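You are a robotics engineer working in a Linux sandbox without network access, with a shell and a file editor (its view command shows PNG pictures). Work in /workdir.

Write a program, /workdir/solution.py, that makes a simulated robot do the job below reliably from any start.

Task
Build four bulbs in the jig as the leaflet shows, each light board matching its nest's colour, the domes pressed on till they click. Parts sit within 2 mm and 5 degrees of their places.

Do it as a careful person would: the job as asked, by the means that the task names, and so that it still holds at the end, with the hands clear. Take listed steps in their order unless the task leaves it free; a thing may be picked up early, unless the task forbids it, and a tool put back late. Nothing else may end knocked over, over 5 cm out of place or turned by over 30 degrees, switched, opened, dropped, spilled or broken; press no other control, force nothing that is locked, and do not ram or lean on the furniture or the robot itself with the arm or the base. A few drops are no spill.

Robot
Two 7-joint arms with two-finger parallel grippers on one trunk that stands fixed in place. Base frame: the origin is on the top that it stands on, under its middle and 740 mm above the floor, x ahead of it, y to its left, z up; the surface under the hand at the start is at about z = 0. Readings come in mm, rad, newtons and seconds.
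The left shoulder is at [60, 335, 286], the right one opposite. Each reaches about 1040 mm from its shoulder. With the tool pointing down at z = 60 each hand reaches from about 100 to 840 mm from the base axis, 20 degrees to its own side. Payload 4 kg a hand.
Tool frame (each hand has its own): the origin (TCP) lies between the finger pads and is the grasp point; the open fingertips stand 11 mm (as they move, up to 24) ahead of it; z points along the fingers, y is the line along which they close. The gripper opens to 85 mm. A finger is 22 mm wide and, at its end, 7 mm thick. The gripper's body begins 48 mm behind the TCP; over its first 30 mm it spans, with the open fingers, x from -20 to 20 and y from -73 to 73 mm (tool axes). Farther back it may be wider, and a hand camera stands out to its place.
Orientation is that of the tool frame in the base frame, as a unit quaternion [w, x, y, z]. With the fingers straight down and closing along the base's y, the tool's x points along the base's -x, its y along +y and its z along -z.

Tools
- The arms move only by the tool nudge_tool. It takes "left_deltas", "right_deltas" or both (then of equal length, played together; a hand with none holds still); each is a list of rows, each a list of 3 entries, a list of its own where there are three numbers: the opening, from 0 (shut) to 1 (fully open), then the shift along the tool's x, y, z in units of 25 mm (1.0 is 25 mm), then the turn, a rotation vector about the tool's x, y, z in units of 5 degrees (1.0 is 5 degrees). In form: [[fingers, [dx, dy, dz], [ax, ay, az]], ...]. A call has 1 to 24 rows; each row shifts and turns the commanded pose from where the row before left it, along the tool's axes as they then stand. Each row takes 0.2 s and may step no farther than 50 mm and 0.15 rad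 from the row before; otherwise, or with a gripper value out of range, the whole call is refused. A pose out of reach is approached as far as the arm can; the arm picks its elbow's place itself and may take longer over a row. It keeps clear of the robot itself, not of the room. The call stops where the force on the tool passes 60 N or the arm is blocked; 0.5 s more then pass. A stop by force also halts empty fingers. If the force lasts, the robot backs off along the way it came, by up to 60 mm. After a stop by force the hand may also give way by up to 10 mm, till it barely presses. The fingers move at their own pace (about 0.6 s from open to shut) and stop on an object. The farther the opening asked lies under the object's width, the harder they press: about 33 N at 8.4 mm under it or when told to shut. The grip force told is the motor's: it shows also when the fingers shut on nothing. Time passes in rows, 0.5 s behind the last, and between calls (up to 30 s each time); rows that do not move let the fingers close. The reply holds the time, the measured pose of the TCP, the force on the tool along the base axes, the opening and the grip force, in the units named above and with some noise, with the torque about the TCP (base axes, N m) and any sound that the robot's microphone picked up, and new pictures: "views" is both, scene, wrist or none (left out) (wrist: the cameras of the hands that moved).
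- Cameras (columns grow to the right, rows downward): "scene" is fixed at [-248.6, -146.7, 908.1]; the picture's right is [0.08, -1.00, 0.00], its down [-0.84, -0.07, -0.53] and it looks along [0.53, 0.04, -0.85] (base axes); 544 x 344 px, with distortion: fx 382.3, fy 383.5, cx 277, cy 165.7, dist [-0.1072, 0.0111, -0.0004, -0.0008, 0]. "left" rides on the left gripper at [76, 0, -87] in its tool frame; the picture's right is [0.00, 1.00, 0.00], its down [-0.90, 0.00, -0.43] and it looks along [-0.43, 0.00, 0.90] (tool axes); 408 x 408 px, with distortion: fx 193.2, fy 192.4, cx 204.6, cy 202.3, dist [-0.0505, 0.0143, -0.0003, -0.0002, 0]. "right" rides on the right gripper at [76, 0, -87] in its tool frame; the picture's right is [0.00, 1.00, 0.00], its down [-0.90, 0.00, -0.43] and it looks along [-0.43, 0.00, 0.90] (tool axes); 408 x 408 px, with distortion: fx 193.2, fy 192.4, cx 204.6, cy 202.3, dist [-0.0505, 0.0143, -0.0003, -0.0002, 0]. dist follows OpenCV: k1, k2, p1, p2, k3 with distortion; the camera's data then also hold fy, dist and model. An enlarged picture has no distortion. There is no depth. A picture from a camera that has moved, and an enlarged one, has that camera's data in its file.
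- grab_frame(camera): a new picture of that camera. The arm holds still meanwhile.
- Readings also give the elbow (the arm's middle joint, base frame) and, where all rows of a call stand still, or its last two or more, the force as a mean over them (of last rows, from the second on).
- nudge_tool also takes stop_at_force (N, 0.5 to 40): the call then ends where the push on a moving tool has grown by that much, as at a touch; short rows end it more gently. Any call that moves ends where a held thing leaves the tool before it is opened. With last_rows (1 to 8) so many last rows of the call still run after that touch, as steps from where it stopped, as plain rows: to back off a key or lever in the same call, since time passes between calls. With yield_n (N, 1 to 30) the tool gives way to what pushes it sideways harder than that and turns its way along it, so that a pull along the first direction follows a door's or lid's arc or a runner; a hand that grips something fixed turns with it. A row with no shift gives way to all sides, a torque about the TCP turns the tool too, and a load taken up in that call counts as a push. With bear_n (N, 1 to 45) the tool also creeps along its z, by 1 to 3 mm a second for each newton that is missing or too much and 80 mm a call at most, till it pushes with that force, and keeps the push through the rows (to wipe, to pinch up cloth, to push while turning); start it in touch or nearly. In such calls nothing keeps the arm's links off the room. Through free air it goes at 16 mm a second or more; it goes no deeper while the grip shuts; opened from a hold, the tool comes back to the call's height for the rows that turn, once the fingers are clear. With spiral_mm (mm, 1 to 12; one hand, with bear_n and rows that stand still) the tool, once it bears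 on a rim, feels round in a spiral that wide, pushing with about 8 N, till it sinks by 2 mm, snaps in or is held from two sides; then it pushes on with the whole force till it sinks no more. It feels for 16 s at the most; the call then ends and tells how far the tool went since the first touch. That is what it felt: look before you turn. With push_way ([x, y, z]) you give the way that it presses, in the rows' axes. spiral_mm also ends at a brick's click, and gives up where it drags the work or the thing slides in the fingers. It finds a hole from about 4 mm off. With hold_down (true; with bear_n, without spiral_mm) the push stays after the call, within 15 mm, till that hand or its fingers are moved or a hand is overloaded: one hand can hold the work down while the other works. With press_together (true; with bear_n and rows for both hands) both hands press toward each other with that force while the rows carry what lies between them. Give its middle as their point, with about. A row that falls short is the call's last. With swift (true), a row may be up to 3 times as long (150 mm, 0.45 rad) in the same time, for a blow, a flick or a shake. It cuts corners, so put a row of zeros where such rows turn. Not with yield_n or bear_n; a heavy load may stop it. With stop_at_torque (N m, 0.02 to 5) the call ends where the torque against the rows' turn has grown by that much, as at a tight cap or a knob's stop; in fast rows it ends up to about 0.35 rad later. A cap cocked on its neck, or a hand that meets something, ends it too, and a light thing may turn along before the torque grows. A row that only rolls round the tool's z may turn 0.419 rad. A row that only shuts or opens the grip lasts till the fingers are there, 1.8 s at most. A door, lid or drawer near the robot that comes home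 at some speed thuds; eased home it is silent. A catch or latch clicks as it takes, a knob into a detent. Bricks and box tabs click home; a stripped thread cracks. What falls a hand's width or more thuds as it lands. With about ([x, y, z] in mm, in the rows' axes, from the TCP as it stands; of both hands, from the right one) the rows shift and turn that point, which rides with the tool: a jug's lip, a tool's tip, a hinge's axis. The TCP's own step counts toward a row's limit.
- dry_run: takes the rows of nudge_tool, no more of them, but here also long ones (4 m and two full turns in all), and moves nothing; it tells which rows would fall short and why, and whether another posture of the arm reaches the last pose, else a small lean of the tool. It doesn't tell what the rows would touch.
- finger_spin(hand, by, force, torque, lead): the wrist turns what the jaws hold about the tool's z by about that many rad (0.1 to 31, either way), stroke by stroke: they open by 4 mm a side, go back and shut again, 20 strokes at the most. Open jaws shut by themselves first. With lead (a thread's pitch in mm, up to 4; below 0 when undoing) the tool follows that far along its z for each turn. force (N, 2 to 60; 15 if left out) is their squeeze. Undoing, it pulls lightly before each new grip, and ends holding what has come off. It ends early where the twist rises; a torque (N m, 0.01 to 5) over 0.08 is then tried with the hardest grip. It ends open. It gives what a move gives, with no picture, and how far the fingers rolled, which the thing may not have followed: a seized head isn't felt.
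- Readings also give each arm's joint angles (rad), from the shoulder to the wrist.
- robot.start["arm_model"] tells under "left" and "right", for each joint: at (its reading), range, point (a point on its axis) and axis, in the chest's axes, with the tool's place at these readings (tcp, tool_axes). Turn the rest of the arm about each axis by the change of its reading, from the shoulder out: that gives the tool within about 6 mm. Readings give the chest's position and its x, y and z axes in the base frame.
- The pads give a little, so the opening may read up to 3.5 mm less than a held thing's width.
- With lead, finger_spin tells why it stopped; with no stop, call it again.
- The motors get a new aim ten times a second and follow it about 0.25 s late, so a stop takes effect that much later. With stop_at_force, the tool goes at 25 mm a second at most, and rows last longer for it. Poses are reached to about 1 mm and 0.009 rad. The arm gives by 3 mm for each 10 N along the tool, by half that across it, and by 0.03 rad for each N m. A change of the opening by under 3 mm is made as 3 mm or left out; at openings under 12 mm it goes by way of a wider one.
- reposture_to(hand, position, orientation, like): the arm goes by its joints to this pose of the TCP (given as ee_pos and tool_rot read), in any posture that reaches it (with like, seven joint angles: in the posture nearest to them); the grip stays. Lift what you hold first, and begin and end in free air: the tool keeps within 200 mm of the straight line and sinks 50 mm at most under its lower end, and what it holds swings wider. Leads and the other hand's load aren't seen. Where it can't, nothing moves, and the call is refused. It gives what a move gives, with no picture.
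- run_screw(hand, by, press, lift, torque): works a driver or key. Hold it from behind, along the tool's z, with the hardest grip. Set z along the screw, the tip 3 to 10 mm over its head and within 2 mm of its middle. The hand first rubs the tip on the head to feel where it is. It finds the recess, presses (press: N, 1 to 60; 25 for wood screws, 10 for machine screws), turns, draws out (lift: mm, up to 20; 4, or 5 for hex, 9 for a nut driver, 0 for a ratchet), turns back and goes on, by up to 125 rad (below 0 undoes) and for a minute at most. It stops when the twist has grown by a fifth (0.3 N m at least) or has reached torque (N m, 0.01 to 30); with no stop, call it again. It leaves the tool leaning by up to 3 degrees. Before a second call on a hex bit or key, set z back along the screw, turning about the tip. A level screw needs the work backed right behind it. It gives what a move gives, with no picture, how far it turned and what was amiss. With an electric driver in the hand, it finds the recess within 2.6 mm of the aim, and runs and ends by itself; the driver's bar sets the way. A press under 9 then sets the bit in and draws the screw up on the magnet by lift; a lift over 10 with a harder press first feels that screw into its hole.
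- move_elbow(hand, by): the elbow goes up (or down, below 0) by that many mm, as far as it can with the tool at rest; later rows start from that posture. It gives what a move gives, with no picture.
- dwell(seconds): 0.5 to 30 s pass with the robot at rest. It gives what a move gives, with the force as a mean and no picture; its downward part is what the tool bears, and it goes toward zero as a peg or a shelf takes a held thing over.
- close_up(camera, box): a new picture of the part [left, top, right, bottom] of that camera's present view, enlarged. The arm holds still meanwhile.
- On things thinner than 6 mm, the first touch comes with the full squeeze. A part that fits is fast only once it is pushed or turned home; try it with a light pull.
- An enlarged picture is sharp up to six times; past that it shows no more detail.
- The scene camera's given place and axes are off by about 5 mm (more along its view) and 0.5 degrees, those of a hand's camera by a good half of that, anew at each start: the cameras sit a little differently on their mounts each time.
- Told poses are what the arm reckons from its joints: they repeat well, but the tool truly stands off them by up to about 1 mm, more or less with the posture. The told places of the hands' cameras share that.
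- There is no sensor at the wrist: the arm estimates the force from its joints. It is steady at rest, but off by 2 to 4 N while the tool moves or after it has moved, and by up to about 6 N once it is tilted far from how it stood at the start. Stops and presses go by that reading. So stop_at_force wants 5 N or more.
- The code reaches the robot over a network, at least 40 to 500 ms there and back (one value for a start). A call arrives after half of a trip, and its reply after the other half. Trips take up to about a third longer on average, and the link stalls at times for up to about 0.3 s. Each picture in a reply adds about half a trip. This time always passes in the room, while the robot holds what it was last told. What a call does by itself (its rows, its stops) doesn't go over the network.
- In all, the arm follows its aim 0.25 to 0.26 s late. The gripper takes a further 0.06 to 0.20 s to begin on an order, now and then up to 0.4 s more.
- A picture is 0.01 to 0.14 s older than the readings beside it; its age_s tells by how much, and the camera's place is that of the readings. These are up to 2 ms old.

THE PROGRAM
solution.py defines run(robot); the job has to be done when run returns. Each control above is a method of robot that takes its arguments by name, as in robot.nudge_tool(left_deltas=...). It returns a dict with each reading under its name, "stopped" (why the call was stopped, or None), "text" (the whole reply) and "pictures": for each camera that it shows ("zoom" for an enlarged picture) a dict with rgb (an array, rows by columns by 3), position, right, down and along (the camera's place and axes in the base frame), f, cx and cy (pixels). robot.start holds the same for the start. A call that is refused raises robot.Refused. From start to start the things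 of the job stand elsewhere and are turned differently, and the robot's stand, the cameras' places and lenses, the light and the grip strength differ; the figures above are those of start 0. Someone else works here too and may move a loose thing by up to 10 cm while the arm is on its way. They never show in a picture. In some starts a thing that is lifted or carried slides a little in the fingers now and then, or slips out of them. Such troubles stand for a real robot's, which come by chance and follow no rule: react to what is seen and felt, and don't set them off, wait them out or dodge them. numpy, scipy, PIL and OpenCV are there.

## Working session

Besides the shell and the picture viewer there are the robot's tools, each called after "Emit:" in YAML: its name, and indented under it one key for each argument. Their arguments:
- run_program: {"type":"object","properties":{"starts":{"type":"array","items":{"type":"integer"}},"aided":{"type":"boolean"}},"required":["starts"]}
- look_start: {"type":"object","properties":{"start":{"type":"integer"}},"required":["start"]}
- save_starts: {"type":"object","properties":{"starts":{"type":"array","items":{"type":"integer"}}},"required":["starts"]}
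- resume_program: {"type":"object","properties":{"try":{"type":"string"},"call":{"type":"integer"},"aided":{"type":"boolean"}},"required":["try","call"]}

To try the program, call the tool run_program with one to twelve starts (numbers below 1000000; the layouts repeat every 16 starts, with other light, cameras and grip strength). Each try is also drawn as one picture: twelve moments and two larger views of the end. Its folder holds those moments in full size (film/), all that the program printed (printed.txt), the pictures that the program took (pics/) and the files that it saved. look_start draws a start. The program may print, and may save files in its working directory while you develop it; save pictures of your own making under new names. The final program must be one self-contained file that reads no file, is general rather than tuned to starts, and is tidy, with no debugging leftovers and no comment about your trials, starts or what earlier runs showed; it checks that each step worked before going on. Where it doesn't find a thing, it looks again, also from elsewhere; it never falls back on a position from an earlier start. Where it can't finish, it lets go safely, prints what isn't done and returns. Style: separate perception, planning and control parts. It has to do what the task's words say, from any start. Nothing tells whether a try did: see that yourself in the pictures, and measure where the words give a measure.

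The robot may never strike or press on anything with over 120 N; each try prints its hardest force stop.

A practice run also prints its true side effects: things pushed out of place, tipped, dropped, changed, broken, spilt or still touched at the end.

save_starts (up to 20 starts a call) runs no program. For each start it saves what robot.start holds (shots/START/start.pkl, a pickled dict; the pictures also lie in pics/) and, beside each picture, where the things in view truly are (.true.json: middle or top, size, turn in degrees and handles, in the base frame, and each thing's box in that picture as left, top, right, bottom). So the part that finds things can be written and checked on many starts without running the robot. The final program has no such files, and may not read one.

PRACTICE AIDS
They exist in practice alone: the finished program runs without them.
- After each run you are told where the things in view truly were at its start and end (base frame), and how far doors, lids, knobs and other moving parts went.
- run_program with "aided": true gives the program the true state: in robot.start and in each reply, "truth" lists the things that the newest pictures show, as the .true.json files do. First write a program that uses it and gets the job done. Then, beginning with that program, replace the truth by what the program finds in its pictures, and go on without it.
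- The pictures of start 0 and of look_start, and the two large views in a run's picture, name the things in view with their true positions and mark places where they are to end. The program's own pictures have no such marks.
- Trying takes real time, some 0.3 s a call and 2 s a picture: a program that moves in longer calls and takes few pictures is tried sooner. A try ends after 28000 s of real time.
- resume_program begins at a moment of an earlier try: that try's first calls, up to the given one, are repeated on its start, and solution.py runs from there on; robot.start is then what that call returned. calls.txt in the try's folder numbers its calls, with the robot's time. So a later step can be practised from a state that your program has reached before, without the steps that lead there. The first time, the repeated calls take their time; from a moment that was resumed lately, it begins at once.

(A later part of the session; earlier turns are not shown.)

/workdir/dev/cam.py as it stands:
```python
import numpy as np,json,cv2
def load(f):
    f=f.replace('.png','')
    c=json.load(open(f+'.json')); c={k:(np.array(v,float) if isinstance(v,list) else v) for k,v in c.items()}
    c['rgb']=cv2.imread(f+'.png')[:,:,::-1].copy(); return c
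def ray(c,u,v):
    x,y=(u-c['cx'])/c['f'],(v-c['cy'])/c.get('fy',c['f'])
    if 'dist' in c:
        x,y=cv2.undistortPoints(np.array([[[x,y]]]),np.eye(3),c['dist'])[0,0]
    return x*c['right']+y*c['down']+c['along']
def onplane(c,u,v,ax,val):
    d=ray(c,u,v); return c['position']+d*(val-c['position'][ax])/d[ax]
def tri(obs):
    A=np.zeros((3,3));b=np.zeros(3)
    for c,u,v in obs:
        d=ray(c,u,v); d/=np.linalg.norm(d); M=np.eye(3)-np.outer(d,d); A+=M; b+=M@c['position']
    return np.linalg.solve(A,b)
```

Emit:
run_program:
  starts: [41,66,77,100,101,103,106,108]
  aided: true

```text
start 41: the program ran to its end; ended at 847 s after 474 calls; force stops 0; side effects: none; picture: runs/020_start41/film.png
truly, at the start (base frame, mm): bulb housing middle [81.0, 146.0, 31.0], turned 123.0 degrees; lamp driver middle [130.0, -215.0, 20.0], turned -17.0 degrees; heat sink middle [255.0, -403.0, 7.0], turned -112.0 degrees; orange light board middle [590.0, -289.0, 7.0], turned 44.0 degrees; bulb housing middle [220.0, -118.0, 31.0], turned -129.0 degrees; lamp driver middle [27.0, -134.0, 20.0], turned 176.0 degrees; heat sink middle [514.0, -164.0, 7.0], turned -48.0 degrees; orange light board middle [478.0, -580.0, 7.0], turned -149.0 degrees; bulb housing middle [345.0, 229.0, 31.0], turned 15.0 degrees; lamp driver middle [371.0, -197.0, 20.0], turned 143.0 degrees; heat sink middle [504.0, -497.0, 7.0], turned 169.0 degrees; blue light board middle [580.0, -422.0, 7.0], turned -91.0 degrees; bulb housing middle [393.0, -46.0, 18.0], turned -137.0 degrees; lamp driver middle [78.0, -56.0, 20.0], turned 21.0 degrees; heat sink middle [269.0, -283.0, 7.0], turned -132.0 degrees; blue light board middle [759.0, -324.0, 7.0], turned 177.0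 degrees
truly, at the end (base frame, mm): bulb housing middle [380.0, -114.0, 41.0], turned 63.0 degrees; lamp driver middle [493.0, -228.0, 44.0], turned -108.0 degrees; orange light board middle [324.0, -58.0, 84.0], turned 45.0 degrees; bulb housing middle [324.0, -58.0, 41.0], turned -129.0 degrees; heat sink middle [324.0, -58.0, 73.0], turned -3.0 degrees; bulb housing middle [437.0, -171.0, 41.0], turned 15.0 degrees; lamp driver middle [437.0, -171.0, 44.0], turned 149.0 degrees; blue light board middle [494.0, -228.0, 84.0], turned -76.0 degrees; bulb housing middle [494.0, -228.0, 41.0], turned 105.0 degrees; heat sink middle [437.0, -171.0, 73.0], turned -102.0 degrees; blue light board middle [437.0, -171.0, 84.0], turned -93.0 degrees; bulb dome middle [380.0, -114.0, 88.0], turned 24.0 degrees; bulb dome middle [324.0, -58.0, 88.0], turned -40.0 degrees; bulb dome middle [494.0, -228.0, 88.0], turned 155.0 degrees; bulb dome middle [437.0, -171.0, 88.0], turned -107.0 degrees
847 end [5, 5, 5, 5] [real 808 cpu 76 MB 316]
Four bulbs are built.

start 66: the program ran to its end; ended at 957 s after 467 calls; force stops 0; side effects: none; picture: runs/020_start66/film.png
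truly, at the start (base frame, mm): bulb housing middle [380.0, 261.0, 31.0], turned -56.0 degrees; lamp driver middle [246.0, -30.0, 20.0], turned 63.0 degrees; heat sink middle [201.0, -315.0, 7.0], turned -42.0 degrees; orange light board middle [676.0, -371.0, 7.0], turned -169.0 degrees; bulb housing middle [436.0, -88.0, 31.0], turned -114.0 degrees; lamp driver middle [73.0, -51.0, 20.0], turned 162.0 degrees; heat sink middle [245.0, -170.0, 7.0], turned -62.0 degrees; orange light board middle [394.0, -347.0, 7.0], turned -96.0 degrees; bulb housing middle [298.0, 6.0, 31.0], turned -23.0 degrees; lamp driver middle [286.0, -134.0, 20.0], turned -12.0 degrees; heat sink middle [128.0, -217.0, 7.0], turned -150.0 degrees; blue light board middle [738.0, -494.0, 7.0], turned 32.0 degrees; bulb housing middle [192.0, 263.0, 31.0], turned -101.0 degrees; lamp driver middle [497.0, -155.0, 20.0], turned 59.0 degrees; heat sink middle [295.0, -290.0, 7.0], turned -107.0 degrees; blue light board middle [651.0, -540.0, 7.0], turned -42.0 degrees
truly, at the end (base frame, mm): bulb housing middle [493.0, -228.0, 41.0], turned -101.0 degrees; lamp driver middle [381.0, -114.0, 44.0], turned 50.0 degrees; orange light board middle [324.0, -58.0, 84.0], turned -158.0 degrees; bulb housing middle [437.0, -171.0, 41.0], turned -129.0 degrees; heat sink middle [324.0, -59.0, 73.0], turned -33.0 degrees; bulb housing middle [324.0, -58.0, 41.0], turned -39.0 degrees; lamp driver middle [436.0, -171.0, 44.0], turned -43.0 degrees; bulb housing middle [380.0, -114.0, 41.0], turned -116.0 degrees; lamp driver middle [493.0, -228.0, 44.0], turned 41.0 degrees; bulb dome middle [380.0, -114.0, 88.0], turned -118.0 degrees; bulb dome middle [493.0, -228.0, 88.0], turned 13.0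 degrees; bulb dome middle [437.0, -171.0, 88.0], turned 176.0 degrees; bulb dome middle [324.0, -58.0, 88.0], turned -176.0 degrees
957 end [5, 5, 5, 5] [real 886 cpu 86 MB 320]
Four bulbs are built.

start 77: the program ran to its end; ended at 894 s after 481 calls; force stops 0; side effects: none; picture: runs/020_start77/film.png
truly, at the start (base frame, mm): bulb housing middle [215.0, -305.0, 31.0], turned 127.0 degrees; lamp driver middle [105.0, 109.0, 20.0], turned 23.0 degrees; heat sink middle [386.0, -45.0, 7.0], turned 66.0 degrees; orange light board middle [750.0, -295.0, 7.0], turned 55.0 degrees; bulb housing middle [264.0, 6.0, 37.0], turned -12.0 degrees; lamp driver middle [392.0, 175.0, 20.0], turned -96.0 degrees; heat sink middle [534.0, -183.0, 7.0], turned -61.0 degrees; orange light board middle [670.0, -292.0, 7.0], turned -49.0 degrees; bulb housing middle [269.0, 104.0, 37.0], turned 134.0 degrees; lamp driver middle [303.0, -184.0, 20.0], turned -141.0 degrees; heat sink middle [569.0, -323.0, 7.0], turned -7.0 degrees; blue light board middle [369.0, -219.0, 7.0], turned 66.0 degrees; bulb housing middle [147.0, -169.0, 31.0], turned -51.0 degrees; lamp driver middle [218.0, -133.0, 20.0], turned -109.0 degrees; heat sink middle [327.0, -306.0, 7.0], turned -51.0 degrees; blue light board middle [687.0, -373.0, 7.0], turned 92.0 degrees
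truly, at the end (base frame, mm): bulb housing middle [494.0, -228.0, 41.0], turned -110.0 degrees; heat sink middle [381.0, -115.0, 73.0], turned 52.0 degrees; bulb housing middle [380.0, -115.0, 41.0], turned -57.0 degrees; heat sink middle [436.0, -172.0, 73.0], turned -46.0 degrees; orange light board middle [324.0, -58.0, 84.0], turned -49.0 degrees; bulb housing middle [437.0, -171.0, 41.0], turned 119.0 degrees; lamp driver middle [436.0, -172.0, 44.0], turned -152.0 degrees; heat sink middle [494.0, -227.0, 73.0], turned 7.0 degrees; blue light board middle [436.0, -171.0, 84.0], turned 66.0 degrees; bulb housing middle [324.0, -58.0, 41.0], turned -35.0 degrees; heat sink middle [325.0, -58.0, 73.0], turned -36.0 degrees; blue light board middle [494.0, -228.0, 84.0], turned 152.0 degrees; bulb dome middle [494.0, -228.0, 88.0], turned -176.0 degrees; bulb dome middle [324.0, -58.0, 88.0], turned 143.0 degrees; bulb dome middle [380.0, -115.0, 88.0], turned 122.0 degrees; bulb dome middle [437.0, -171.0, 88.0], turned -136.0 degrees
229 SETBACK the housing isn't in the left hand; the opening is 44.0 mm [real 223]
894 end [5, 5, 5, 5] [real 820 cpu 86 MB 300]
Four bulbs are built.

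start 100: the program ran to its end; ended at 1216 s after 585 calls; force stops 0; side effects: none; picture: runs/020_start100/film.png
truly, at the start (base frame, mm): bulb housing middle [183.0, -193.0, 31.0], turned 147.0 degrees; lamp driver middle [78.0, -117.0, 20.0], turned -140.0 degrees; heat sink middle [270.0, -212.0, 7.0], turned 172.0 degrees; orange light board middle [610.0, -340.0, 7.0], turned 114.0 degrees; bulb housing middle [243.0, -19.0, 21.0], turned 30.0 degrees; lamp driver middle [120.0, 200.0, 20.0], turned -118.0 degrees; heat sink middle [213.0, -115.0, 7.0], turned -57.0 degrees; orange light board middle [548.0, -536.0, 7.0], turned 60.0 degrees; bulb housing middle [363.0, 197.0, 31.0], turned -76.0 degrees; lamp driver middle [159.0, -30.0, 20.0], turned 78.0 degrees; heat sink middle [316.0, -295.0, 7.0], turned 4.0 degrees; blue light board middle [685.0, -370.0, 7.0], turned 30.0 degrees; bulb housing middle [287.0, 274.0, 31.0], turned 158.0 degrees; lamp driver middle [338.0, -194.0, 20.0], turned -22.0 degrees; heat sink middle [525.0, -448.0, 7.0], turned 147.0 degrees; blue light board middle [730.0, -229.0, 7.0], turned -7.0 degrees
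truly, at the end (base frame, mm): bulb housing middle [323.0, -58.0, 41.0], turned 178.0 degrees; heat sink middle [381.0, -114.0, 73.0], turned 172.0 degrees; orange light board middle [610.0, -340.0, 7.0], turned 114.0 degrees; bulb housing middle [380.0, -115.0, 41.0], turned -167.0 degrees; heat sink middle [323.0, -58.0, 73.0], turned -42.0 degrees; bulb housing middle [437.0, -171.0, 41.0], turned -91.0 degrees; heat sink middle [437.0, -171.0, 73.0], turned 4.0 degrees; blue light board middle [437.0, -171.0, 84.0], turned 15.0 degrees; bulb housing middle [494.0, -228.0, 41.0], turned 144.0 degrees; lamp driver middle [494.0, -228.0, 44.0], turned -46.0 degrees; heat sink middle [494.0, -228.0, 73.0], turned 146.0 degrees; bulb dome middle [494.0, -228.0, 88.0], turned -178.0 degrees; bulb dome middle [380.0, -115.0, 88.0], turned 3.0 degrees; bulb dome middle [774.0, -405.0, 22.0], turned -66.0 degrees; bulb dome middle [437.0, -171.0, 88.0], turned -64.0 degrees
164 SETBACK the housing isn't in the right hand; the opening is 43.9 mm [real 168]
185 SETBACK the housing needs another grip [real 189]
353 SETBACK the housing isn't where it was [real 333]
761 SETBACK the board isn't where it was [real 689]
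808 SETBACK the board isn't where it was [real 747]
821 SETBACK the board isn't where it was [real 762]
890 SETBACK the board isn't where it was [real 837]
902 SETBACK the board isn't where it was [real 850]
948 SETBACK the board isn't where it was [real 896]
958 SETBACK the board isn't where it was [real 906]
971 SETBACK the board isn't where it was [real 917]
986 SETBACK the board isn't where it was [real 931]
997 SETBACK the board isn't where it was [real 942]
1011 SETBACK the board isn't where it was [real 954]
1026 SETBACK the board isn't where it was [real 966]
1048 SETBACK the board isn't where it was [real 989]
1063 SETBACK the board isn't where it was [real 1001]
1084 SETBACK the board isn't where it was [real 1020]
1216 end [3, 5, 5, 5] [real 1137 cpu 175 MB 330]
Not done: bulb 1 lacks its board, dome.

start 101: the program ran to its end; ended at 821 s after 467 calls; force stops 0; side effects: none; picture: runs/020_start101/film.png
truly, at the start (base frame, mm): bulb housing middle [147.0, 89.0, 37.0], turned -43.0 degrees; lamp driver middle [208.0, -125.0, 20.0], turned -53.0 degrees; heat sink middle [316.0, -236.0, 7.0], turned -174.0 degrees; orange light board middle [535.0, -314.0, 7.0], turned -42.0 degrees; bulb housing middle [387.0, -37.0, 31.0], turned -83.0 degrees; lamp driver middle [388.0, -221.0, 20.0], turned -75.0 degrees; heat sink middle [157.0, -64.0, 7.0], turned -6.0 degrees; orange light board middle [581.0, -234.0, 7.0], turned -139.0 degrees; bulb housing middle [278.0, 154.0, 31.0], turned -55.0 degrees; heat sink middle [208.0, -224.0, 7.0], turned -11.0 degrees; blue light board middle [726.0, -217.0, 7.0], turned 148.0 degrees; bulb housing middle [317.0, 51.0, 31.0], turned 135.0 degrees; lamp driver middle [54.0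, 54.0, 20.0], turned -146.0 degrees; heat sink middle [493.0, -430.0, 7.0], turned 109.0 degrees; blue light board middle [217.0, -343.0, 7.0], turned 109.0 degrees; bulb dome middle [458.0, -108.0, 22.0], turned 96.0 degrees
truly, at the end (base frame, mm): bulb housing middle [324.0, -58.0, 41.0], turned -57.0 degrees; lamp driver middle [380.0, -115.0, 44.0], turned -53.0 degrees; heat sink middle [437.0, -172.0, 73.0], turned 142.0 degrees; orange light board middle [381.0, -116.0, 84.0], turned -26.0 degrees; bulb housing middle [437.0, -171.0, 41.0], turned -97.0 degrees; lamp driver middle [494.0, -228.0, 44.0], turned -74.0 degrees; heat sink middle [324.0, -58.0, 73.0], turned -51.0 degrees; orange light board middle [323.0, -59.0, 84.0], turned -124.0 degrees; bulb housing middle [493.0, -228.0, 41.0], turned -71.0 degrees; heat sink middle [380.0, -115.0, 73.0], turned 19.0 degrees; blue light board middle [493.0, -228.0, 84.0], turned 148.0 degrees; bulb housing middle [380.0, -115.0, 41.0], turned 120.0 degrees; bulb dome middle [437.0, -171.0, 88.0], turned 98.0 degrees; bulb dome middle [493.0, -228.0, 88.0], turned 46.0 degrees; bulb dome middle [380.0, -115.0, 88.0], turned 44.0 degrees; bulb dome middle [324.0, -58.0, 88.0], turned -13.0 degrees
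820 end [5, 5, 5, 5] [real 773 cpu 74 MB 314]
Four bulbs are built.

start 103: the program ran to its end; ended at 871 s after 471 calls; force stops 0; side effects: none; picture: runs/020_start103/film.png
truly, at the start (base frame, mm): bulb housing middle [359.0, 204.0, 31.0], turned 101.0 degrees; heat sink middle [136.0, -19.0, 7.0], turned -21.0 degrees; orange light board middle [735.0, -210.0, 7.0], turned -39.0 degrees; bulb housing middle [274.0, 12.0, 31.0], turned 104.0 degrees; lamp driver middle [167.0, -179.0, 20.0], turned -54.0 degrees; heat sink middle [613.0, -310.0, 7.0], turned -86.0 degrees; orange light board middle [531.0, -409.0, 7.0], turned -119.0 degrees; bulb housing middle [357.0, -26.0, 31.0], turned 72.0 degrees; lamp driver middle [209.0, -193.0, 20.0], turned 124.0 degrees; heat sink middle [247.0, -308.0, 7.0], turned 78.0 degrees; blue light board middle [719.0, -422.0, 7.0], turned -169.0 degrees; bulb housing middle [260.0, -127.0, 31.0], turned 17.0 degrees; lamp driver middle [89.0, 179.0, 20.0], turned -169.0 degrees; heat sink middle [560.0, -201.0, 7.0], turned -106.0 degrees; blue light board middle [615.0, -395.0, 7.0], turned 49.0 degrees; bulb dome middle [356.0, -274.0, 22.0], turned -176.0 degrees
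truly, at the end (base frame, mm): bulb housing middle [493.0, -228.0, 41.0], turned 10.0 degrees; heat sink middle [324.0, -57.0, 73.0], turned -21.0 degrees; bulb housing middle [380.0, -115.0, 41.0], turned 90.0 degrees; heat sink middle [493.0, -228.0, 73.0], turned -86.0 degrees; bulb housing middle [324.0, -58.0, 41.0], turned 72.0 degrees; lamp driver middle [380.0, -114.0, 44.0], turned 139.0 degrees; blue light board middle [493.0, -227.0, 84.0], turned -124.0 degrees; bulb housing middle [437.0, -171.0, 41.0], turned -13.0 degrees; heat sink middle [381.0, -115.0, 73.0], turned -106.0 degrees; blue light board middle [437.0, -171.0, 84.0], turned 94.0 degrees; bulb dome middle [324.0, -58.0, 88.0], turned -115.0 degrees; bulb dome middle [437.0, -171.0, 88.0], turned -54.0 degrees; bulb dome middle [380.0, -115.0, 88.0], turned -28.0 degrees; bulb dome middle [493.0, -228.0, 88.0], turned -108.0 degrees
107 SETBACK the housing needs another grip [real 111]
871 end [5, 5, 5, 5] [real 786 cpu 72 MB 349]
Four bulbs are built.

start 106: the program ran to its end; ended at 828 s after 469 calls; force stops 0; side effects: none; picture: runs/020_start106/film.png
truly, at the start (base frame, mm): bulb housing middle [190.0, 27.0, 37.0], turned -66.0 degrees; lamp driver middle [395.0, 254.0, 20.0], turned 12.0 degrees; heat sink middle [312.0, -364.0, 7.0], turned 76.0 degrees; orange light board middle [438.0, -335.0, 7.0], turned 64.0 degrees; bulb housing middle [213.0, -88.0, 31.0], turned -44.0 degrees; lamp driver middle [60.0, -61.0, 20.0], turned 78.0 degrees; heat sink middle [401.0, -273.0, 7.0], turned 139.0 degrees; orange light board middle [602.0, -270.0, 7.0], turned 38.0 degrees; bulb housing middle [132.0, 194.0, 31.0], turned -55.0 degrees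; lamp driver middle [277.0, -7.0, 20.0], turned -102.0 degrees; heat sink middle [136.0, -150.0, 7.0], turned 95.0 degrees; blue light board middle [781.0, -455.0, 7.0], turned -55.0 degrees; bulb housing middle [371.0, -42.0, 31.0], turned 169.0 degrees; lamp driver middle [160.0, -247.0, 20.0], turned -77.0 degrees; heat sink middle [349.0, -223.0, 7.0], turned -107.0 degrees; blue light board middle [711.0, -257.0, 7.0], turned -88.0 degrees
truly, at the end (base frame, mm): bulb housing middle [324.0, -58.0, 41.0], turned -70.0 degrees; lamp driver middle [493.0, -227.0, 44.0], turned -84.0 degrees; heat sink middle [493.0, -227.0, 73.0], turned 62.0 degrees; orange light board middle [380.0, -115.0, 84.0], turned 124.0 degrees; bulb housing middle [381.0, -115.0, 41.0], turned -74.0 degrees; heat sink middle [437.0, -171.0, 73.0], turned 154.0 degrees; orange light board middle [324.0, -58.0, 84.0], turned 54.0 degrees; bulb housing middle [493.0, -228.0, 41.0], turned -179.0 degrees; lamp driver middle [380.0, -115.0, 44.0], turned -129.0 degrees; heat sink middle [324.0, -58.0, 73.0], turned 110.0 degrees; blue light board middle [437.0, -171.0, 84.0], turned -70.0 degrees; bulb housing middle [437.0, -171.0, 41.0], turned 139.0 degrees; lamp driver middle [437.0, -171.0, 44.0], turned -35.0 degrees; heat sink middle [381.0, -115.0, 73.0], turned -107.0 degrees; blue light board middle [494.0, -227.0, 84.0], turned -117.0 degrees; bulb dome middle [381.0, -115.0, 88.0], turned -154.0 degrees
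98 SETBACK the housing isn't where it was [real 107]
828 end [5, 5, 5, 5] [real 796 cpu 79 MB 315]
Four bulbs are built.

start 108: the program ran to its end; ended at 798 s after 462 calls; force stops 0; side effects: none; picture: runs/020_start108/film.png
truly, at the start (base frame, mm): bulb housing middle [180.0, 52.0, 37.0], turned -46.0 degrees; lamp driver middle [271.0, 297.0, 20.0], turned -7.0 degrees; heat sink middle [399.0, -268.0, 7.0], turned -42.0 degrees; orange light board middle [385.0, -436.0, 7.0], turned 99.0 degrees; bulb housing middle [169.0, -115.0, 31.0], turned -143.0 degrees; lamp driver middle [111.0, 189.0, 20.0], turned 3.0 degrees; heat sink middle [523.0, -174.0, 7.0], turned 48.0 degrees; orange light board middle [653.0, -553.0, 7.0], turned -86.0 degrees; bulb housing middle [63.0, 121.0, 31.0], turned 117.0 degrees; lamp driver middle [97.0, -69.0, 20.0], turned -95.0 degrees; heat sink middle [233.0, -216.0, 7.0], turned -147.0 degrees; bulb housing middle [465.0, -91.0, 31.0], turned -149.0 degrees; lamp driver middle [409.0, -60.0, 20.0], turned 96.0 degrees; heat sink middle [311.0, -149.0, 7.0], turned -151.0 degrees; blue light board middle [669.0, -241.0, 7.0], turned -54.0 degrees; bulb dome middle [644.0, -408.0, 22.0], turned -17.0 degrees
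truly, at the end (base frame, mm): bulb housing middle [324.0, -58.0, 41.0], turned -61.0 degrees; heat sink middle [438.0, -171.0, 73.0], turned -26.0 degrees; bulb housing middle [493.0, -228.0, 41.0], turned 143.0 degrees; heat sink middle [494.0, -228.0, 73.0], turned 48.0 degrees; bulb housing middle [380.0, -115.0, 41.0], turned 12.0 degrees; bulb housing middle [437.0, -171.0, 41.0], turned -164.0 degrees; lamp driver middle [437.0, -171.0, 44.0], turned 83.0 degrees; heat sink middle [324.0, -57.0, 73.0], turned -150.0 degrees; blue light board middle [493.0, -228.0, 84.0], turned -24.0 degrees; bulb dome middle [380.0, -115.0, 88.0], turned -1.0 degrees; bulb dome middle [493.0, -228.0, 88.0], turned -57.0 degrees; bulb dome middle [437.0, -171.0, 88.0], turned 125.0 degrees; bulb dome middle [324.0, -58.0, 88.0], turned -62.0 degrees
798 end [5, 5, 5, 5] [real 749 cpu 67 MB 318]
Four bulbs are built.
```

```bash
cd /workdir && python3 - <<'EOF'
import glob,re,collections,numpy as np
d=collections.defaultdict(list)
for f in sorted(glob.glob('runs/020_start*/log.txt')):
    for l in open(f):
        m=re.search(r'press (\w+) first (\S+) last (\S+) clicked (\w+) push (\S+)',l)
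        if m: d[m[1]].append((float(m[2]),float(m[3]),m[4]=='True',float(m[5])))
for k,v in d.items():
    v=np.array(v); print(k,len(v),'first',v[:,0].min(),v[:,0].mean().round(2),v[:,0].max(),'last',v[:,1].min(),v[:,1].mean().round(2),v[:,1].max(),'click',v[:,2].sum(),'push',v[:,3].min(),v[:,3].max())
EOF
sed -n '/^7[0-9][0-9] /,$p' runs/020_start100/log.txt | grep -v '^$' | cut -c1-260 | head -90; head -30 runs/020_start100/log.txt | cut -c1-200 | tail -5; grep -A22 stock runs/020_start100/log.txt | cut -c1-200
```

```text
housing 32 first -0.4 0.18 0.6 last -0.4 0.18 0.6 click 0.0 push 0.0 0.0
driver 32 first -0.6 0.05 0.4 last -0.6 0.05 0.4 click 0.0 push 0.0 0.0
sink 32 first -0.3 0.14 0.6 last -0.3 0.14 0.6 click 0.0 push 0.0 0.0
board 31 first -0.8 -0.25 0.1 last -0.8 -0.25 0.1 click 0.0 push 0.0 0.0
dome 31 first 1.3 1.67 2.0 last -0.3 0.09 0.4 click 31.0 push 16.0 23.0
701   pic 50
701   placed True [-0.4 -0.4  0. ] sup 0.82
707   press sink first 0.4 last 0.4 clicked False push 0
708 sink [ 316.1 -293.7    6.9] tilt 0 right 2 cost 0.4 lean 0 slant 0
712   pic 51
712   seen [ 0.1 -1.1  0. ] score 0.59
720   grasped width 39.3 force 32 lag [ 0.3  0.  -0.4]
726   pic 52
726   held FREE [-0.7 -0.2 -2.6] tilt [-0.  -0.2  0. ] sup 0.85 level 0.46
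726   seat [-0.9 -0.3  0. ] sup 0.55 n 216
730   down end [ 0.4  0.1 -0.4] F [-0.7  2.3  0.8]
732   pic 53
732   placed True [ 0.7 -0.1  0. ] sup 0.83
738   press sink first 0.2 last 0.2 clicked False push 0
743   pic 54
743 look round [ 409.2 -142.9    0. ] []
749   pic 55
749 look round [ 440. -110.    0.] []
755   pic 56
755 look round [ 440. -330.    0.] ['board [ 611.2 -337.9    6.4] 0 0.71', 'dome [ 484.3 -341.4   22.3] 0 0.69', 'dome [ 394.4 -475.5   22.3] 0 0.56', 'board [ 506.4 -159.5    9. ] 133 0.34']
755 board [ 611.2 -337.9    6.4] tilt 0 right 1 cost 0.2 lean 0 slant 0
761   pic 57
761 SETBACK the board isn't where it was
770   pic 58
770 look round [ 611.2 -337.9    6.4] ['dome [ 775.1 -403.4   22.3] 0 0.79', 'board [ 610.7 -339.8    6.4] 0 0.65', 'board [ 686.1 -369.5    6.4] 0 0.60', 'dome [ 482.6 -343.2   22.3] 0 0.58', 'board [ 730.1 -227.7    6.4] 0 0.48']
770 board [ 549.7 -536.9    6.4] tilt 0 right 1 cost 0.3 lean 0 slant 0
776   pic 59
776   seen [-1.1  1.4 -0. ] score 0.64
782   grasped width 13.9 force 29 lag [-0.  -0.3 -0.2]
790   pic 60
790   held level [-0.  -0.5  0. ] tilt [0. 0. 0.] sup 0.61 level 0.61
790   seat [-0.1 -0.2  0. ] sup 0.34 n 157
793   down end [-0.1 -0.9 -0.5] F [0.6 1.  2.3]
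796   pic 61
796   placed True [ 0.7 -0.8  0. ] sup 0.61
802   press board first -0.2 last -0.2 clicked False push 0
803 board [ 610.7 -339.8    6.4] tilt 0 right 0 cost 0.3 lean 0 slant 0
808   pic 62
808 SETBACK the board isn't where it was
813   pic 63
813 look round [ 610.7 -339.8    6.4] ['dome [ 775.1 -403.4   22.3] 0 0.79', 'board [ 610.6 -339.2    6.4] 0 0.64', 'board [ 686.2 -368.7    9. ] 133 0.57', 'dome [ 482.8 -342.4   22.3] 0 0.50', 'board [ 729.8 -227.1    6.4] 0 0.49']
813 board [ 610.6 -339.2    6.4] tilt 0 right 0 cost 0.2 lean 0 slant 0
821   pic 64
821 SETBACK the board isn't where it was
832   pic 65
832 look round [ 610.6 -339.2    6.4] ['dome [ 775.1 -403.4   22.3] 0 0.79', 'board [ 686.7 -369.1    9. ] 133 0.63', 'board [ 610.  -340.9    9. ] 133 0.63', 'dome [ 483.  -343.4   22.3] 0 0.53', 'board [ 729.8 -227.1    6.4] 0 0.49']
832 board [ 729.8 -227.1    6.4] tilt 0 right 3 cost 1.4 lean 12 slant 0
849   pic 66
849   seen [ 0.6 -1.3  0. ] score 0.56
856   grasped width 13.9 force 36 lag [ 0.1 -0.6  0.2]
864   pic 67
864   held level [-0.1 -0.4  0. ] tilt [0. 0. 0.] sup 0.61 level 0.61
864   seat [-0.1 -0.5  0. ] sup 0.32 n 178
867   down end [ 0.2  0.  -0.3] F [-1.5  2.   1.4]
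870   pic 68
870   placed True [ 1.  -0.7  0. ] sup 0.65
876   press board first 0.1 last 0.1 clicked False push 0
877 board [ 686.7 -369.1    9. ] tilt 133 right None cost 11.0 lean 25 slant 0
890   pic 69
890 SETBACK the board isn't where it was
894   pic 70
894 look round [ 686.7 -369.1    9. ] ['dome [ 774.6 -404.1   22.3] 0 0.78', 'board [ 610.1 -340.3    6.4] 0 0.61', 'board [ 685.1 -369.6    9. ] 133 0.61']
894 board [ 610.1 -340.3    6.4] tilt 0 right 0 cost 0.3 lean 0 slant 0
902   pic 71
902 SETBACK the board isn't where it was
912   pic 72
912 look round [ 610.1 -340.3    6.4] ['board [ 610.8 -339.3    6.4] 0 0.65', 'dome [ 483.2 -343.    22.3] 0 0.60', 'board [ 686.6 -369.     6.4] 0 0.49', 'dome [ 776.4 -403.6   22.3] 0 0.35']
912 board [ 686.6 -369.     6.4] tilt 0 right 2 cost 0.3 lean 0 slant 0
917   pic 73
917   seen [-0.5 -0.7  0. ] score 0.59
924   grasped width 13.9 force 29 lag [-0.3  0.4  0.1]
931   pic 74
931   held level [-0.   0.2  0. ] tilt [0. 0. 0.] sup 0.70 level 0.70
931   seat [-0.6 -0.3  0. ] sup 0.41 n 186
934   down end [ 0.8 -0.4 -0.6] F [0.  0.1 1.7]
937   pic 75
937   placed True [ 0.7 -0.   0. ] sup 0.71
943   press board first -0.3 last -0.3 clicked False push 0
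944 board [ 610.8 -339.3    6.4] tilt 0 right 0 cost 0.3 lean 0 slant 0
948   pic 76
948 SETBACK the board isn't where it was
954   pic 77
954 look round [ 610.8 -339.3    6.4] ['board [ 611.1 -339.5    6.4] 0 0.66', 'dome [ 483.3 -343.4   22.3] 0 0.57', 'dome [ 776.4 -403.6   22.3] 0 0.35']
954 board [ 611.1 -339.5    6.4] tilt 0 right 0 cost 0.2 lean 0 slant 0
958   pic 78
958 SETBACK the board isn't where it was
967   pic 79
967 look round [ 611.1 -339.5    6.4] ['board [ 610.7 -339.8    6.4] 0 0.64', 'dome [ 482.6 -343.2   22.3] 0 0.62', 'dome [ 776.4 -403.6   22.3] 0 0.35']
967 board [ 610.7 -339.8    6.4] tilt 0 right 0 cost 0.2 lean 0 slant 0
971   pic 80
   board blue [ 685.7 -369.3    6.4] 0 0.54 
   housing  [363.3 198.7  31. ] 0 0.53 
   housing  [ 184.  -192.9   31. ] 0 0.52 
   sink  [ 271.8 -214.3    6.8] 0 0.51 
   sink  [ 318.8 -296.2    6.8] 0 0.49 
54 stock ['orange', 'orange', 'blue', 'blue'] 
   dome  [ 483.7 -343.2   22.3] 0 0.82 
   dome  [ 775.1 -403.4   22.3] 0 0.79 
   board orange [ 610.9 -339.1    6.4] 0 0.65 
   dome  [ 394.4 -477.8   22.3] 0 0.64 
   board orange [ 549.7 -536.9    6.4] 0 0.64 
   driver  [ 339.4 -193.5   19.5] 0 0.63 
   driver  [  77.7 -118.7   19.5] 0 0.60 
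   driver  [120.7 200.   19.5] 0 0.58 
   dome  [ 536.1 -635.4   22.3] 0 0.56 
   sink  [ 527.2 -448.4    6.8] 0 0.55 
   driver  [158.7 -29.8  19.5] 0 0.55 
   sink  [ 216.2 -115.6    6.8] 0 0.55 
   board blue [ 685.7 -369.3    6.4] 0 0.54 
   housing  [363.3 198.7  31. ] 0 0.53 
   housing  [ 184.  -192.9   31. ] 0 0.52 
   sink  [ 271.8 -214.3    6.8] 0 0.51 
   sink  [ 318.8 -296.2    6.8] 0 0.49 
   housing  [286.6 274.9  31. ] 0 0.49 
   board blue [ 730.1 -227.7    6.4] 0 0.48 
   housing  [244.  -19.7  19.4] 74 0.45
80   pic 12
86   pic 13
```

```bash
cd /workdir && cat src/d_parts.py src/c_fit.py
```

```text
# ======================================================================================
# Perception: loose parts
# ======================================================================================

PAINTS = {"housing": ("light", 0.65), "dome": ("plain", 0.7), "sink": ("grey", 0.95), "driver": ("warm", 0.3),
          "orange": ("orange", 0.7), "blue": ("blue", 0.4)}
LIKELY, SEARCH_SCALE = 0.22, 1.3


def silhouette(view, part):
    return cv2.convexHull(view.project(part.pose.apply(RIMS[part.kind])).astype(np.float32))[:, 0]


def probes(view, part):
    """Pixels inside a part's silhouette, pixels round it, and the share of it that is in the picture."""
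    hull = silhouette(view, part)
    lengths = np.concatenate([[0], np.cumsum(np.linalg.norm(hull - np.roll(hull, -1, 0), axis=1))])
    ring = np.stack([np.interp(np.linspace(0, lengths[-1], 32, endpoint=False), lengths[:-1], column,
                               period=lengths[-1]) for column in hull.T], 1)
    shown, centre = view.inside(ring), ring.mean(0)
    spokes = ring[shown] - centre
    inner = np.vstack([centre + share * spokes for share in (0.4, 0.65, 0.85)])
    return inner, centre + spokes + unit(spokes) * (4 + 2.5 * view.scale_at(part.middle)), shown.mean()


def hollowness(view, part):
    """How much darker the middle of a part's top is than its rim; much for a housing, little for a dome."""
    ring = np.array([heading(a) for a in np.arange(24) * np.pi / 12])
    top = SHAPES[part.kind].height * (0.92 if part.kind == "housing" else 0.55) * UP
    rim, middle = (np.median(view.lookup(view.brightness, view.project(part.pose.apply(r * ring + top))))
                   for r in (21.5, 11))
    return rim - middle


def likeness(view, part):
    """How much the view shows this part where it is said to be: by edges, colour and surroundings."""
    inner, outer, shown = probes(view, part)
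    outline = outline_in(view, SHAPES[part.kind], part.pose, view.cover, max(2.0, 2 / view.scale_at(part.middle)))
    if shown < 0.6 or len(outline.points) < 8:
        return 0.0
    mask, enough = PAINTS[part.colour or part.kind]
    paint = min(1.0, view.lookup(view.masks[mask], inner).mean() / enough)
    if part.kind in ("housing", "dome") and part.tilt < 0.1:
        paint *= np.clip(0.75 + (hollowness(view, part) - 0.15) * (3 if part.kind == "housing" else -3), 0.2, 1)
    solid = 1 - view.lookup(view.masks["table" if part.kind == "housing" else "bare"], inner).mean()
    apart = min(1.0, view.lookup(view.masks["ground"], outer).mean() / 0.85)
    edges = edge_scores(view, outline, np.zeros((1, 2)))[0]
    return float(edges * paint * solid * apart * shown * (0.55 if part.tilt > 2.5 else 1.0))


def shows_gone(view, part):
    """Whether the view shows the bare table or tray where the part should be."""
    if view.camera.local(part.middle)[2] < 50:
        return False
    inner, _, shown = probes(view, part)
    return shown > 0.5 and view.lookup(view.masks["bare"], inner).mean() > 0.65


def mark_backdrop(view, bench):
    """Adds masks of where the view shows the known things, and of what a part may be seen against."""
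    size = view.rgb.shape[1::-1]
    across, down = ((np.arange(n // 4) + 0.5) * 4 - 0.5 for n in size)
    pixels = grid(across, down)
    levels = [z for z in (5, 20, 40, 60, 85, 110, 140, 170, 205, 240, 290, 350) if z < view.camera.pos[2] - 20]
    points = np.stack([view.on_level(pixels, z) for z in levels])
    tall = (bench.to_tall(points) < 3).any(0) | (np.linalg.norm(points[0] - view.camera.pos, axis=1) > 750)
    if view.cover:
        tall |= view.cover(points[0])
    jig = (bench.to_jig(points[:2]) < 3).any(0)
    for part in bench.built:
        jig |= (part.distance(points[:6]) < 4).any(0)
    tray = (bench.to_tray(points[:2]) < 3).any(0)
    tall, jig, tray = (cv2.resize(m.reshape(len(down), -1).astype(np.float32), size) for m in (tall, jig, tray))
    masks = view.masks
    masks["open"] = (1 - tall) * (1 - jig)
    masks["bare"] = np.maximum(masks["table"], masks["open"] * tray * masks["grey"] * (view.brightness < 0))
    masks["ground"] = np.maximum.reduce([masks["table"], 0.7 * tall, 0.9 * jig, tray * (1 - masks["light"] / 2)])


def blob_middles(view, mask, least):
    """Pixels in the middle of the mask's patches that are at least so many mm in radius."""
    depth = cv2.distanceTransform(np.pad(mask > 0.5, 1).astype(np.uint8), cv2.DIST_L2, 5)[1:-1, 1:-1]
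    peaks = np.argwhere((depth >= cv2.dilate(depth, np.ones((9, 9)))) & (depth > 1.5))
    middles = []
    for pixel in peaks[np.argsort(-depth[tuple(peaks.T)])][:, ::-1]:
        scale = view.scale_at(view.on_level(pixel, 20))
        if depth[tuple(pixel[::-1])] > least * scale and all(np.linalg.norm(pixel - m) > 16 * scale for m in middles):
            middles.append(pixel)
    return middles[:25]


def guesses(view):
    """Pixels that may show a part, each with the kinds and colours that it may be."""
    masks = view.masks
    warm = cv2.dilate(masks["warm"], np.ones((3, 3)))
    blue = cv2.morphologyEx(masks["blue"], cv2.MORPH_CLOSE, np.ones((7, 7)))
    for mask, least, sorts in (
            (masks["grey"] * (1 - masks["bare"]), 7, [("housing", None), ("dome", None), ("sink", None)]),
            (warm, 2, [("driver", None), ("board", "orange")]), (blue, 2, [("board", "blue")])):
        for pixel in blob_middles(view, mask * masks["open"], least):
            yield pixel, sorts


def fit_resting(view, part, reach=0.0):
    return fit_shape(view, SHAPES[part.kind], part.pose, (X, Y), [UP] if part.lying else [], reach, view.cover)


def best_part_at(view, bench, pixel, kind, colour):
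    """The resting pose of this kind of part that fits best round a pixel."""
    def trial(tilt, yaw):
        rest = resting_pose(kind, tilt, yaw).shifted(bench.floor_at(view.on_level(pixel, 10)) * UP)
        bulk = rest.apply(0.65 * shape.height * UP)
        pose = rest.shifted(view.on_level(pixel, bulk[2]) - bulk)
        part = Part(kind, slide_to_edges(view, shape, pose, np.array([X, Y]), 16.0, view.cover)[0], colour)
        part.score = likeness(view, part)
        return part, yaw

    shape, found = SHAPES[kind], []
    for tilt in np.radians((RESTING_TILTS if kind in bench.tumbled else SUPPLIED_TILTS)[kind]):
        trials = [trial(tilt, yaw) for yaw in (np.arange(16) * np.pi / 8 if np.sin(tilt) > 0.1 else [0.0])]
        for step in (0.13, 0.065) if len(trials) > 1 else ():
            trials = sorted(trials, key=lambda entry: -entry[0].score)[:3]
            trials += [trial(tilt, yaw + sign * step) for part, yaw in trials for sign in (-1, 1)
                       if part.score > LIKELY / 3]
        found.append(max(trials, key=lambda entry: entry[0].score)[0])
    found = [part for part in found if part.score > LIKELY / 2]
    for part in found:
        part.pose = fit_resting(view, part).pose
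        part.score = likeness(view, part)
    return max(found, key=lambda part: part.score, default=None)


def overlap(view, part, other):
    """The share of the smaller of two parts' silhouettes that the larger one covers."""
    a, b = silhouette(view, part), silhouette(view, other)
    return cv2.intersectConvexConvex(a, b)[0] / min(cv2.contourArea(a), cv2.contourArea(b))


def overview(view, bench):
    """The view at the scale at which parts are looked for, with all its masks."""
    scale = view.scale_at(view.on_level(np.array(view.rgb.shape[1::-1]) / 2, 20))
    rough = view if scale < 1.2 * SEARCH_SCALE else sort_colours(view.reduced(SEARCH_SCALE / scale), view.tint)
    mark_backdrop(rough, bench)
    return rough


def parts_in(view, rough, bench):
    """The loose parts that one view shows: found in its overview, and placed by the view itself."""
    found = [best_part_at(rough, bench, pixel, *sort) for pixel, sorts in guesses(rough) for sort in sorts]
    parts = []
    for part in sorted(filter(None, found), key=lambda part: -part.score):
        if part.score > LIKELY and all(overlap(view, part, other) < 0.5 for other in parts + bench.built):
            parts.append(part)
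    for part in parts if rough is not view else []:
        part.pose = fit_resting(view, part, reach=3.0).pose
    return parts


def clash(part, other):
    """Whether two sightings can't both be true."""
    return min(part.distance(other.middle), other.distance(part.middle)) < 6


def take_stock(bench, views):
    """Brings the list of loose parts up to date with new views."""
    overviews = [overview(view, bench) for view in views]
    seen = [part for view, rough in zip(views, overviews) for part in parts_in(view, rough, bench)]
    parts = []
    for part in sorted(seen, key=lambda part: -part.score) + bench.parts:
        if not any(clash(part, other) for other in parts) and not any(shows_gone(view, part) for view in overviews):
            parts.append(part)
    bench.parts = sorted(parts, key=lambda part: -part.score)


# ======================================================================================
# Perception: pictures, and fitting a shape to their edges
# ======================================================================================

class View:
    """An enlarged (distortion-free) picture, with the camera's told and corrected frames."""
    DIRECTIONS = 12

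    def __init__(self, picture, correction=None):
        self.picture = picture
        self.rgb = np.asarray(picture["rgb"])
        self.focal = float(picture["f"])
        self.centre = np.array([picture["cx"], picture["cy"]], float)
        self.told = camera_frame(picture)
        self.camera = self.told @ correction if correction else self.told
        self.cover, self.tint, self.brightness, self.masks = None, None, None, {}
        log = cv2.GaussianBlur(np.log(self.rgb.astype(np.float32) + 12), (0, 0), 0.9)
        gx, gy = (cv2.Sobel(log, cv2.CV_32F, *d, scale=1 / 8) for d in ((1, 0), (0, 1)))
        self.tensor = np.stack([(gx * gx).mean(2), (gx * gy).mean(2), (gy * gy).mean(2)], 2)
        self.grain = max(0.012, 3 * float(np.sqrt(np.median(self.tensor[..., 0] + self.tensor[..., 2]))))

    def reduced(self, factor):
        """The same view with fewer pixels."""
        size = round(self.rgb.shape[0] * factor)
        factor = size / self.rgb.shape[0]
        cx, cy = (self.centre + 0.5) * factor - 0.5
        rgb = cv2.resize(self.rgb, (size, round(self.rgb.shape[1] * factor)), interpolation=cv2.INTER_AREA)
        view = View({**self.picture, "rgb": rgb, "f": self.focal * factor, "cx": cx, "cy": cy})
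        view.camera, view.cover = self.camera, self.cover
        return view

    @cached_property
    def ridges(self):
        """For each direction of edge, how plainly one runs through each pixel, from 0 to 255."""
        maps = np.zeros((self.DIRECTIONS, *self.rgb.shape[:2]), np.uint8)
        for k, angle in enumerate(np.arange(self.DIRECTIONS) * np.pi / self.DIRECTIONS):
            contrast = self.contrast(self.tensor, np.cos(angle), np.sin(angle))
            ridge = cv2.morphologyEx(contrast, cv2.MORPH_TOPHAT, np.ones((9, 9)))
            maps[k, 1:-1, 1:-1] = (255 * ridge / (cv2.dilate(ridge, np.ones((3, 3))) + self.grain))[1:-1, 1:-1]
        return maps

    @staticmethod
    def contrast(tensor, nx, ny):
        """The contrast of an edge with the normal (nx, ny)."""
        across = tensor[..., 0] * nx * nx + 2 * tensor[..., 1] * nx * ny + tensor[..., 2] * ny * ny
        along = tensor[..., 0] + tensor[..., 2] - across
        return np.maximum(np.sqrt(np.maximum(across, 0)) - np.sqrt(np.maximum(along, 0)), 0).astype(np.float32)

    def strength(self, contrast):
        """How plain an edge of this contrast is, from 0 to 1."""
        return contrast / (contrast + self.grain)

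    def project(self, points):
        local = self.camera.local(points)
        return self.centre + self.focal * local[..., :2] / np.maximum(local[..., 2:], 1e-6)

    def ray(self, pixels):
        plane = (np.asarray(pixels, float) - self.centre) / self.focal
        return np.concatenate([plane, np.ones_like(plane[..., :1])], -1) @ self.camera.rot.T

    def on_level(self, pixels, height):
        ray = self.ray(pixels)
        return self.camera.pos + ray * (height - self.camera.pos[2]) / np.minimum(ray[..., 2:], -1e-6)

    def inside(self, pixels, margin=2):
        return ((pixels >= margin) & (pixels < np.array(self.rgb.shape[1::-1]) - 1 - margin)).all(-1)

    def sample(self, image, pixels):
        grid = np.atleast_2d(pixels.astype(np.float32)).reshape(-1, pixels.shape[-2], 2)
        values = cv2.remap(image, grid, None, cv2.INTER_LINEAR, borderMode=cv2.BORDER_REPLICATE)
        return values.reshape(pixels.shape[:-1] + image.shape[2:])

    def lookup(self, image, pixels):
        """The image's nearest values; those of its border for pixels outside."""
        at = np.clip(pixels + 0.5, 0, np.array(image.shape[1::-1]) - 1).astype(int)
        return image[at[..., 1], at[..., 0]]

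    def scale_at(self, point):
        """Pixels per mm."""
        return self.focal / self.camera.local(point)[2]


def camera_frame(picture):
    axes = np.array([picture[k] for k in ("right", "down", "along")], float).T
    return Pose(np.array(picture["position"], float), Rotation.from_matrix(axes).as_matrix())


@dataclass
class Outline:
    """Where a shape's edges should lie in a view."""
    points: np.ndarray
    pixels: np.ndarray
    normals: np.ndarray


@dataclass
class Fit:
    """A shape's pose, the share of its edges that were found, and those edges."""
    pose: Pose
    support: float
    found: Outline = None


def outline_in(view, shape, pose, hidden=None, spacing=1.5):
    points, directions = shape.edges(pose.local(view.camera.pos), spacing)
    points, directions = pose.apply(points), directions @ pose.rot.T
    pixels = view.project(points)
    tangent = unit(view.project(points + 0.1 * directions) - pixels)
    keep = view.inside(pixels)
    if hidden:
        keep &= ~hidden(points)
    return Outline(points[keep], pixels[keep], tangent[keep, ::-1] * [1, -1])


def edge_scores(view, outline, shifts):
    """The mean edge strength along an outline, for each shift of it in the picture."""
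    direction = np.arctan2(outline.normals[:, 1], outline.normals[:, 0])
    bins = np.round(direction * view.DIRECTIONS / np.pi).astype(int) % view.DIRECTIONS
    at = np.round(outline.pixels + shifts[:, None]).astype(int)
    rows, cols = at[..., 1].clip(0, view.rgb.shape[0] - 1), at[..., 0].clip(0, view.rgb.shape[1] - 1)
    return view.ridges[bins, rows, cols].mean(1) / 255


def slide_to_edges(view, shape, pose, moves, reach, hidden):
    """Searches up to reach mm around pose for the shift that lays the outline on most edges."""
    middle = pose.apply(0.7 * shape.height * UP)
    scale = view.scale_at(middle)
    outline = outline_in(view, shape, pose, hidden, spacing=max(3.0, 2 / scale))
    if len(outline.points) < 8:
        return pose, 0.0
    steps = np.arange(-reach * scale, reach * scale + 0.01, 1.5 if scale > 2 else 1.0)
    shifts = grid(steps, steps)
    scores = edge_scores(view, outline, shifts)
    slope = (view.project(middle + moves) - view.project(middle)).T
    return pose.shifted(np.linalg.pinv(slope) @ shifts[scores.argmax()] @ moves), float(scores.max())


def nearest_edges(view, outline, reach):
    """For each outline point: the offset along its normal to the best edge near by, and its strength."""
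    steps = np.arange(-reach - 0.5, reach + 0.51, 0.5)
    tensor = view.sample(view.tensor, outline.pixels[:, None] + steps[:, None] * outline.normals[:, None])
    profile = view.strength(view.contrast(tensor, outline.normals[:, :1], outline.normals[:, 1:]))
    profile = cv2.GaussianBlur(profile, (5, 1), 1.0, borderType=cv2.BORDER_REPLICATE)
    before, here, after = profile[:, :-2], profile[:, 1:-1], profile[:, 2:]
    peaks = np.where((here >= before) & (here > after), here, 0)
    best = (peaks * np.exp(-(steps[1:-1] / reach) ** 2)).argmax(1)
    a, b, c = (v[np.arange(len(best)), best] for v in (before, here, after))
    fraction = np.clip(0.5 * (a - c) / np.minimum(a - 2 * b + c, -1e-6), -0.5, 0.5)
    return steps[1:-1][best] + 0.5 * fraction, peaks[np.arange(len(best)), best]


def fit_shape(view, shape, pose, moves, turns=(), reach=0.0, hidden=None):
    """Moves a shape along the directions moves, and about the axes turns, onto the picture's edges."""
    moves, turns = np.array(moves, float), np.array(turns, float).reshape(-1, 3)
    if reach:
        pose, _ = slide_to_edges(view, shape, pose, moves, reach, hidden)
    scale = view.scale_at(pose.pos)
    for window in (4.0, 4.0, 3.0, 2.5, 2.0, 2.0):
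        outline = outline_in(view, shape, pose, hidden, spacing=max(1.2, 1.5 / scale))
        if len(outline.points) < 12:
            return Fit(pose, 0.0)
        offset, strength = nearest_edges(view, outline, max(1.5, window * min(1.0, scale / 4)))
        pivot = outline.points.mean(0)
        motions = [m + 0 * outline.points for m in moves]
        motions += [np.cross(t, outline.points - pivot) / shape.radius for t in turns]
        slope = np.stack([((view.project(outline.points + 0.1 * m) - outline.pixels) * outline.normals).sum(1)
                          for m in motions], 1) / 0.1
        step = np.zeros(len(motions))
        for _ in range(4):
            weight = strength ** 2 / (1 + ((offset - slope @ step) / (0.3 * window)) ** 2)
            step = np.linalg.solve((slope.T * weight) @ slope + 0.02 * scale ** 2 * np.eye(len(step)),
                                   (slope.T * weight) @ offset)
        rot = turn(step[len(moves):] @ turns / shape.radius)
        pose = Pose(pivot + rot @ (pose.pos - pivot) + step[:len(moves)] @ moves, rot @ pose.rot)
    good = (strength > 0.3) & (np.abs(offset - slope @ step) < max(0.8, 0.25 * scale))
    found = outline.pixels + offset[:, None] * outline.normals
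    return Fit(pose, float(good.mean()), Outline(outline.points[good], found[good], outline.normals[good]))
```

```bash
cd /workdir && cat dev/pm.py dev/rp.py dev/util.py dev/v_hover.py dev/t_odd.py; python3 dev/pm.py 3 420 020_100:56 57 62 64 65 69
```

```text
import sys,cv2,numpy as np,glob
# usage: pm.py cols size run:pic ...
cols,size=int(sys.argv[1]),int(sys.argv[2]); ims=[]; run=None
for a in sys.argv[3:]:
    if ':' in a: run,a=a.split(':')
    d=glob.glob(f'/workdir/runs/{run.split("_")[0]}_start{run.split("_")[1]}')[0]
    f=sorted(glob.glob(d+'/pics/*zoom.png'))[int(a)-1]
    im=cv2.resize(cv2.imread(f),(size,size),interpolation=cv2.INTER_AREA); im=(255*(im/255.)**0.75).astype(np.uint8)
    cv2.putText(im,f'{run}:{a}',(3,14),0,0.45,(0,255,255),1); ims.append(im)
W=np.zeros((size*((len(ims)+cols-1)//cols),size*cols,3),np.uint8)
for k,i in enumerate(ims): W[k//cols*size:(k//cols+1)*size,k%cols*size:(k%cols+1)*size]=i
cv2.imwrite('/tmp/m.png',W)
exec(open('/workdir/dev/util.py').read())
def recs(run):
    d=glob.glob(f'/workdir/runs/{run.split("_")[0]}_start{run.split("_")[1]}')[0]; out=[]
    fs=sorted(glob.glob(d+'/pics/*zoom.png'))
    with open(d+'/views.pkl','rb') as f:
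        while True:
            try: r=pickle.load(f)
            except EOFError: break
            if r['n']<=len(fs): r['file']=fs[r['n']-1]; out.append(r)
    log=open(d+'/log.txt').read().split('\n')
    for r in out:
        i=[k for k,l in enumerate(log) if l.endswith(f'  pic {r["n"]}')][0]; r['next']=log[i+1]; r['prev']=log[i-1]
    return out
def P_(p): return p and Pose(*p)
def Pt(p): return p and Part(p[0],P_(p[1]),p[2],p[3])
def scene(r):
    v=View(load(r['file']),P_(r['correction'])); tool=P_(r['tool']); v.cover=hand_cover(v,tool,r['width'])
    if r['tint'] is not None: sort_colours(v,r['tint'])
    b=Bench([(60,335),(60,-335)],top=r['top'],**{n:P_(p) for n,p in r['fixed'].items()})
    b.parts=[Pt(p) for p in r['parts']]; b.nests=[Nest(P_(p),c,{h[0]:Pt(h) for h in hs}) for p,c,hs in r['nests']]
    b.tumbled=r.get('tumbled',set())
    return v,b,tool,Pt(r['load'])
import sys,glob,json,pickle,time
sys.path.insert(0,'/workdir/dev')
for _f in sorted(glob.glob('/workdir/src/*.py')): exec(compile(open(_f).read(),_f,'exec'))
from cam import load
np.set_printoptions(precision=2,suppress=True,linewidth=160)
def draw(view,items,gamma=0.7,s=2,hidden=None):
    im=cv2.resize((255*(view.rgb/255.)**gamma).astype(np.uint8),None,fx=s,fy=s,interpolation=cv2.INTER_CUBIC)
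    for shape,pose in items:
        o=outline_in(view,shape,pose,hidden,max(1.5,3/view.scale_at(pose.pos)))
        for u,v in o.pixels: cv2.circle(im,(int((u+.5)*s),int((v+.5)*s)),1 if s>1 else 0,(255,0,0),-1)
    return im
def show(ims,cols,out='/tmp/m.png'):
    h=max(i.shape[0] for i in ims); w=max(i.shape[1] for i in ims)
    W=np.zeros((h*((len(ims)+cols-1)//cols),w*cols,3),np.uint8)
    for k,i in enumerate(ims): W[(k//cols)*h:(k//cols)*h+i.shape[0],(k%cols)*w:(k%cols)*w+i.shape[1]]=i
    cv2.imwrite(out,W[:,:,::-1])
def note(*a): print(*a)
exec(open('/workdir/dev/rp.py').read())
ims=[]
for a in sys.argv[2:]:
    if ':' in a: run,a=a.split(':'); R=recs(run)
    r=R[int(a)-1]; v,b,tool,_=scene(r); ps=parts_in(v,overview(v,b),b)
    im=draw(v,[(SHAPES[p.kind],p.pose) for p in ps],s=1,hidden=v.cover); cv2.putText(im,f'{run}:{a} '+' '.join(f'{p.kind[:3]}{np.degrees(p.tilt):.0f}:{p.score:.2f}' for p in ps),(3,14),0,0.45,(255,255,0),1); ims.append(im)
show(ims,int(sys.argv[1]))
exec(open('/workdir/dev/rp.py').read())
# collects close pictures of dropped parts
OUT=[]
for s in (48,50,53,55,56,58,60,63):
    R=recs(f'017_{s}'); log=open(f'/workdir/runs/017_start{s}/log.txt').read().split('\n')
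    for i,l in enumerate(log):
        if ' DROP ' in l:
            n=int(log[i-1].split()[-1]); kind=l.split()[2]; new=eval(l[l.rindex('] [')+2:] if '] [(' not in l else l[l.index('] [(')+2:])
            OUT.append((s,n,kind,l.split()[3],new))
pickle.dump(OUT,open('/tmp/odd.pkl','wb'))
for want in ('sink','board','dome','driver'):
    print(want,[(s,n,m[0],[t for c,t in new][:1]) for s,n,k,m,new in OUT if k==want])
```

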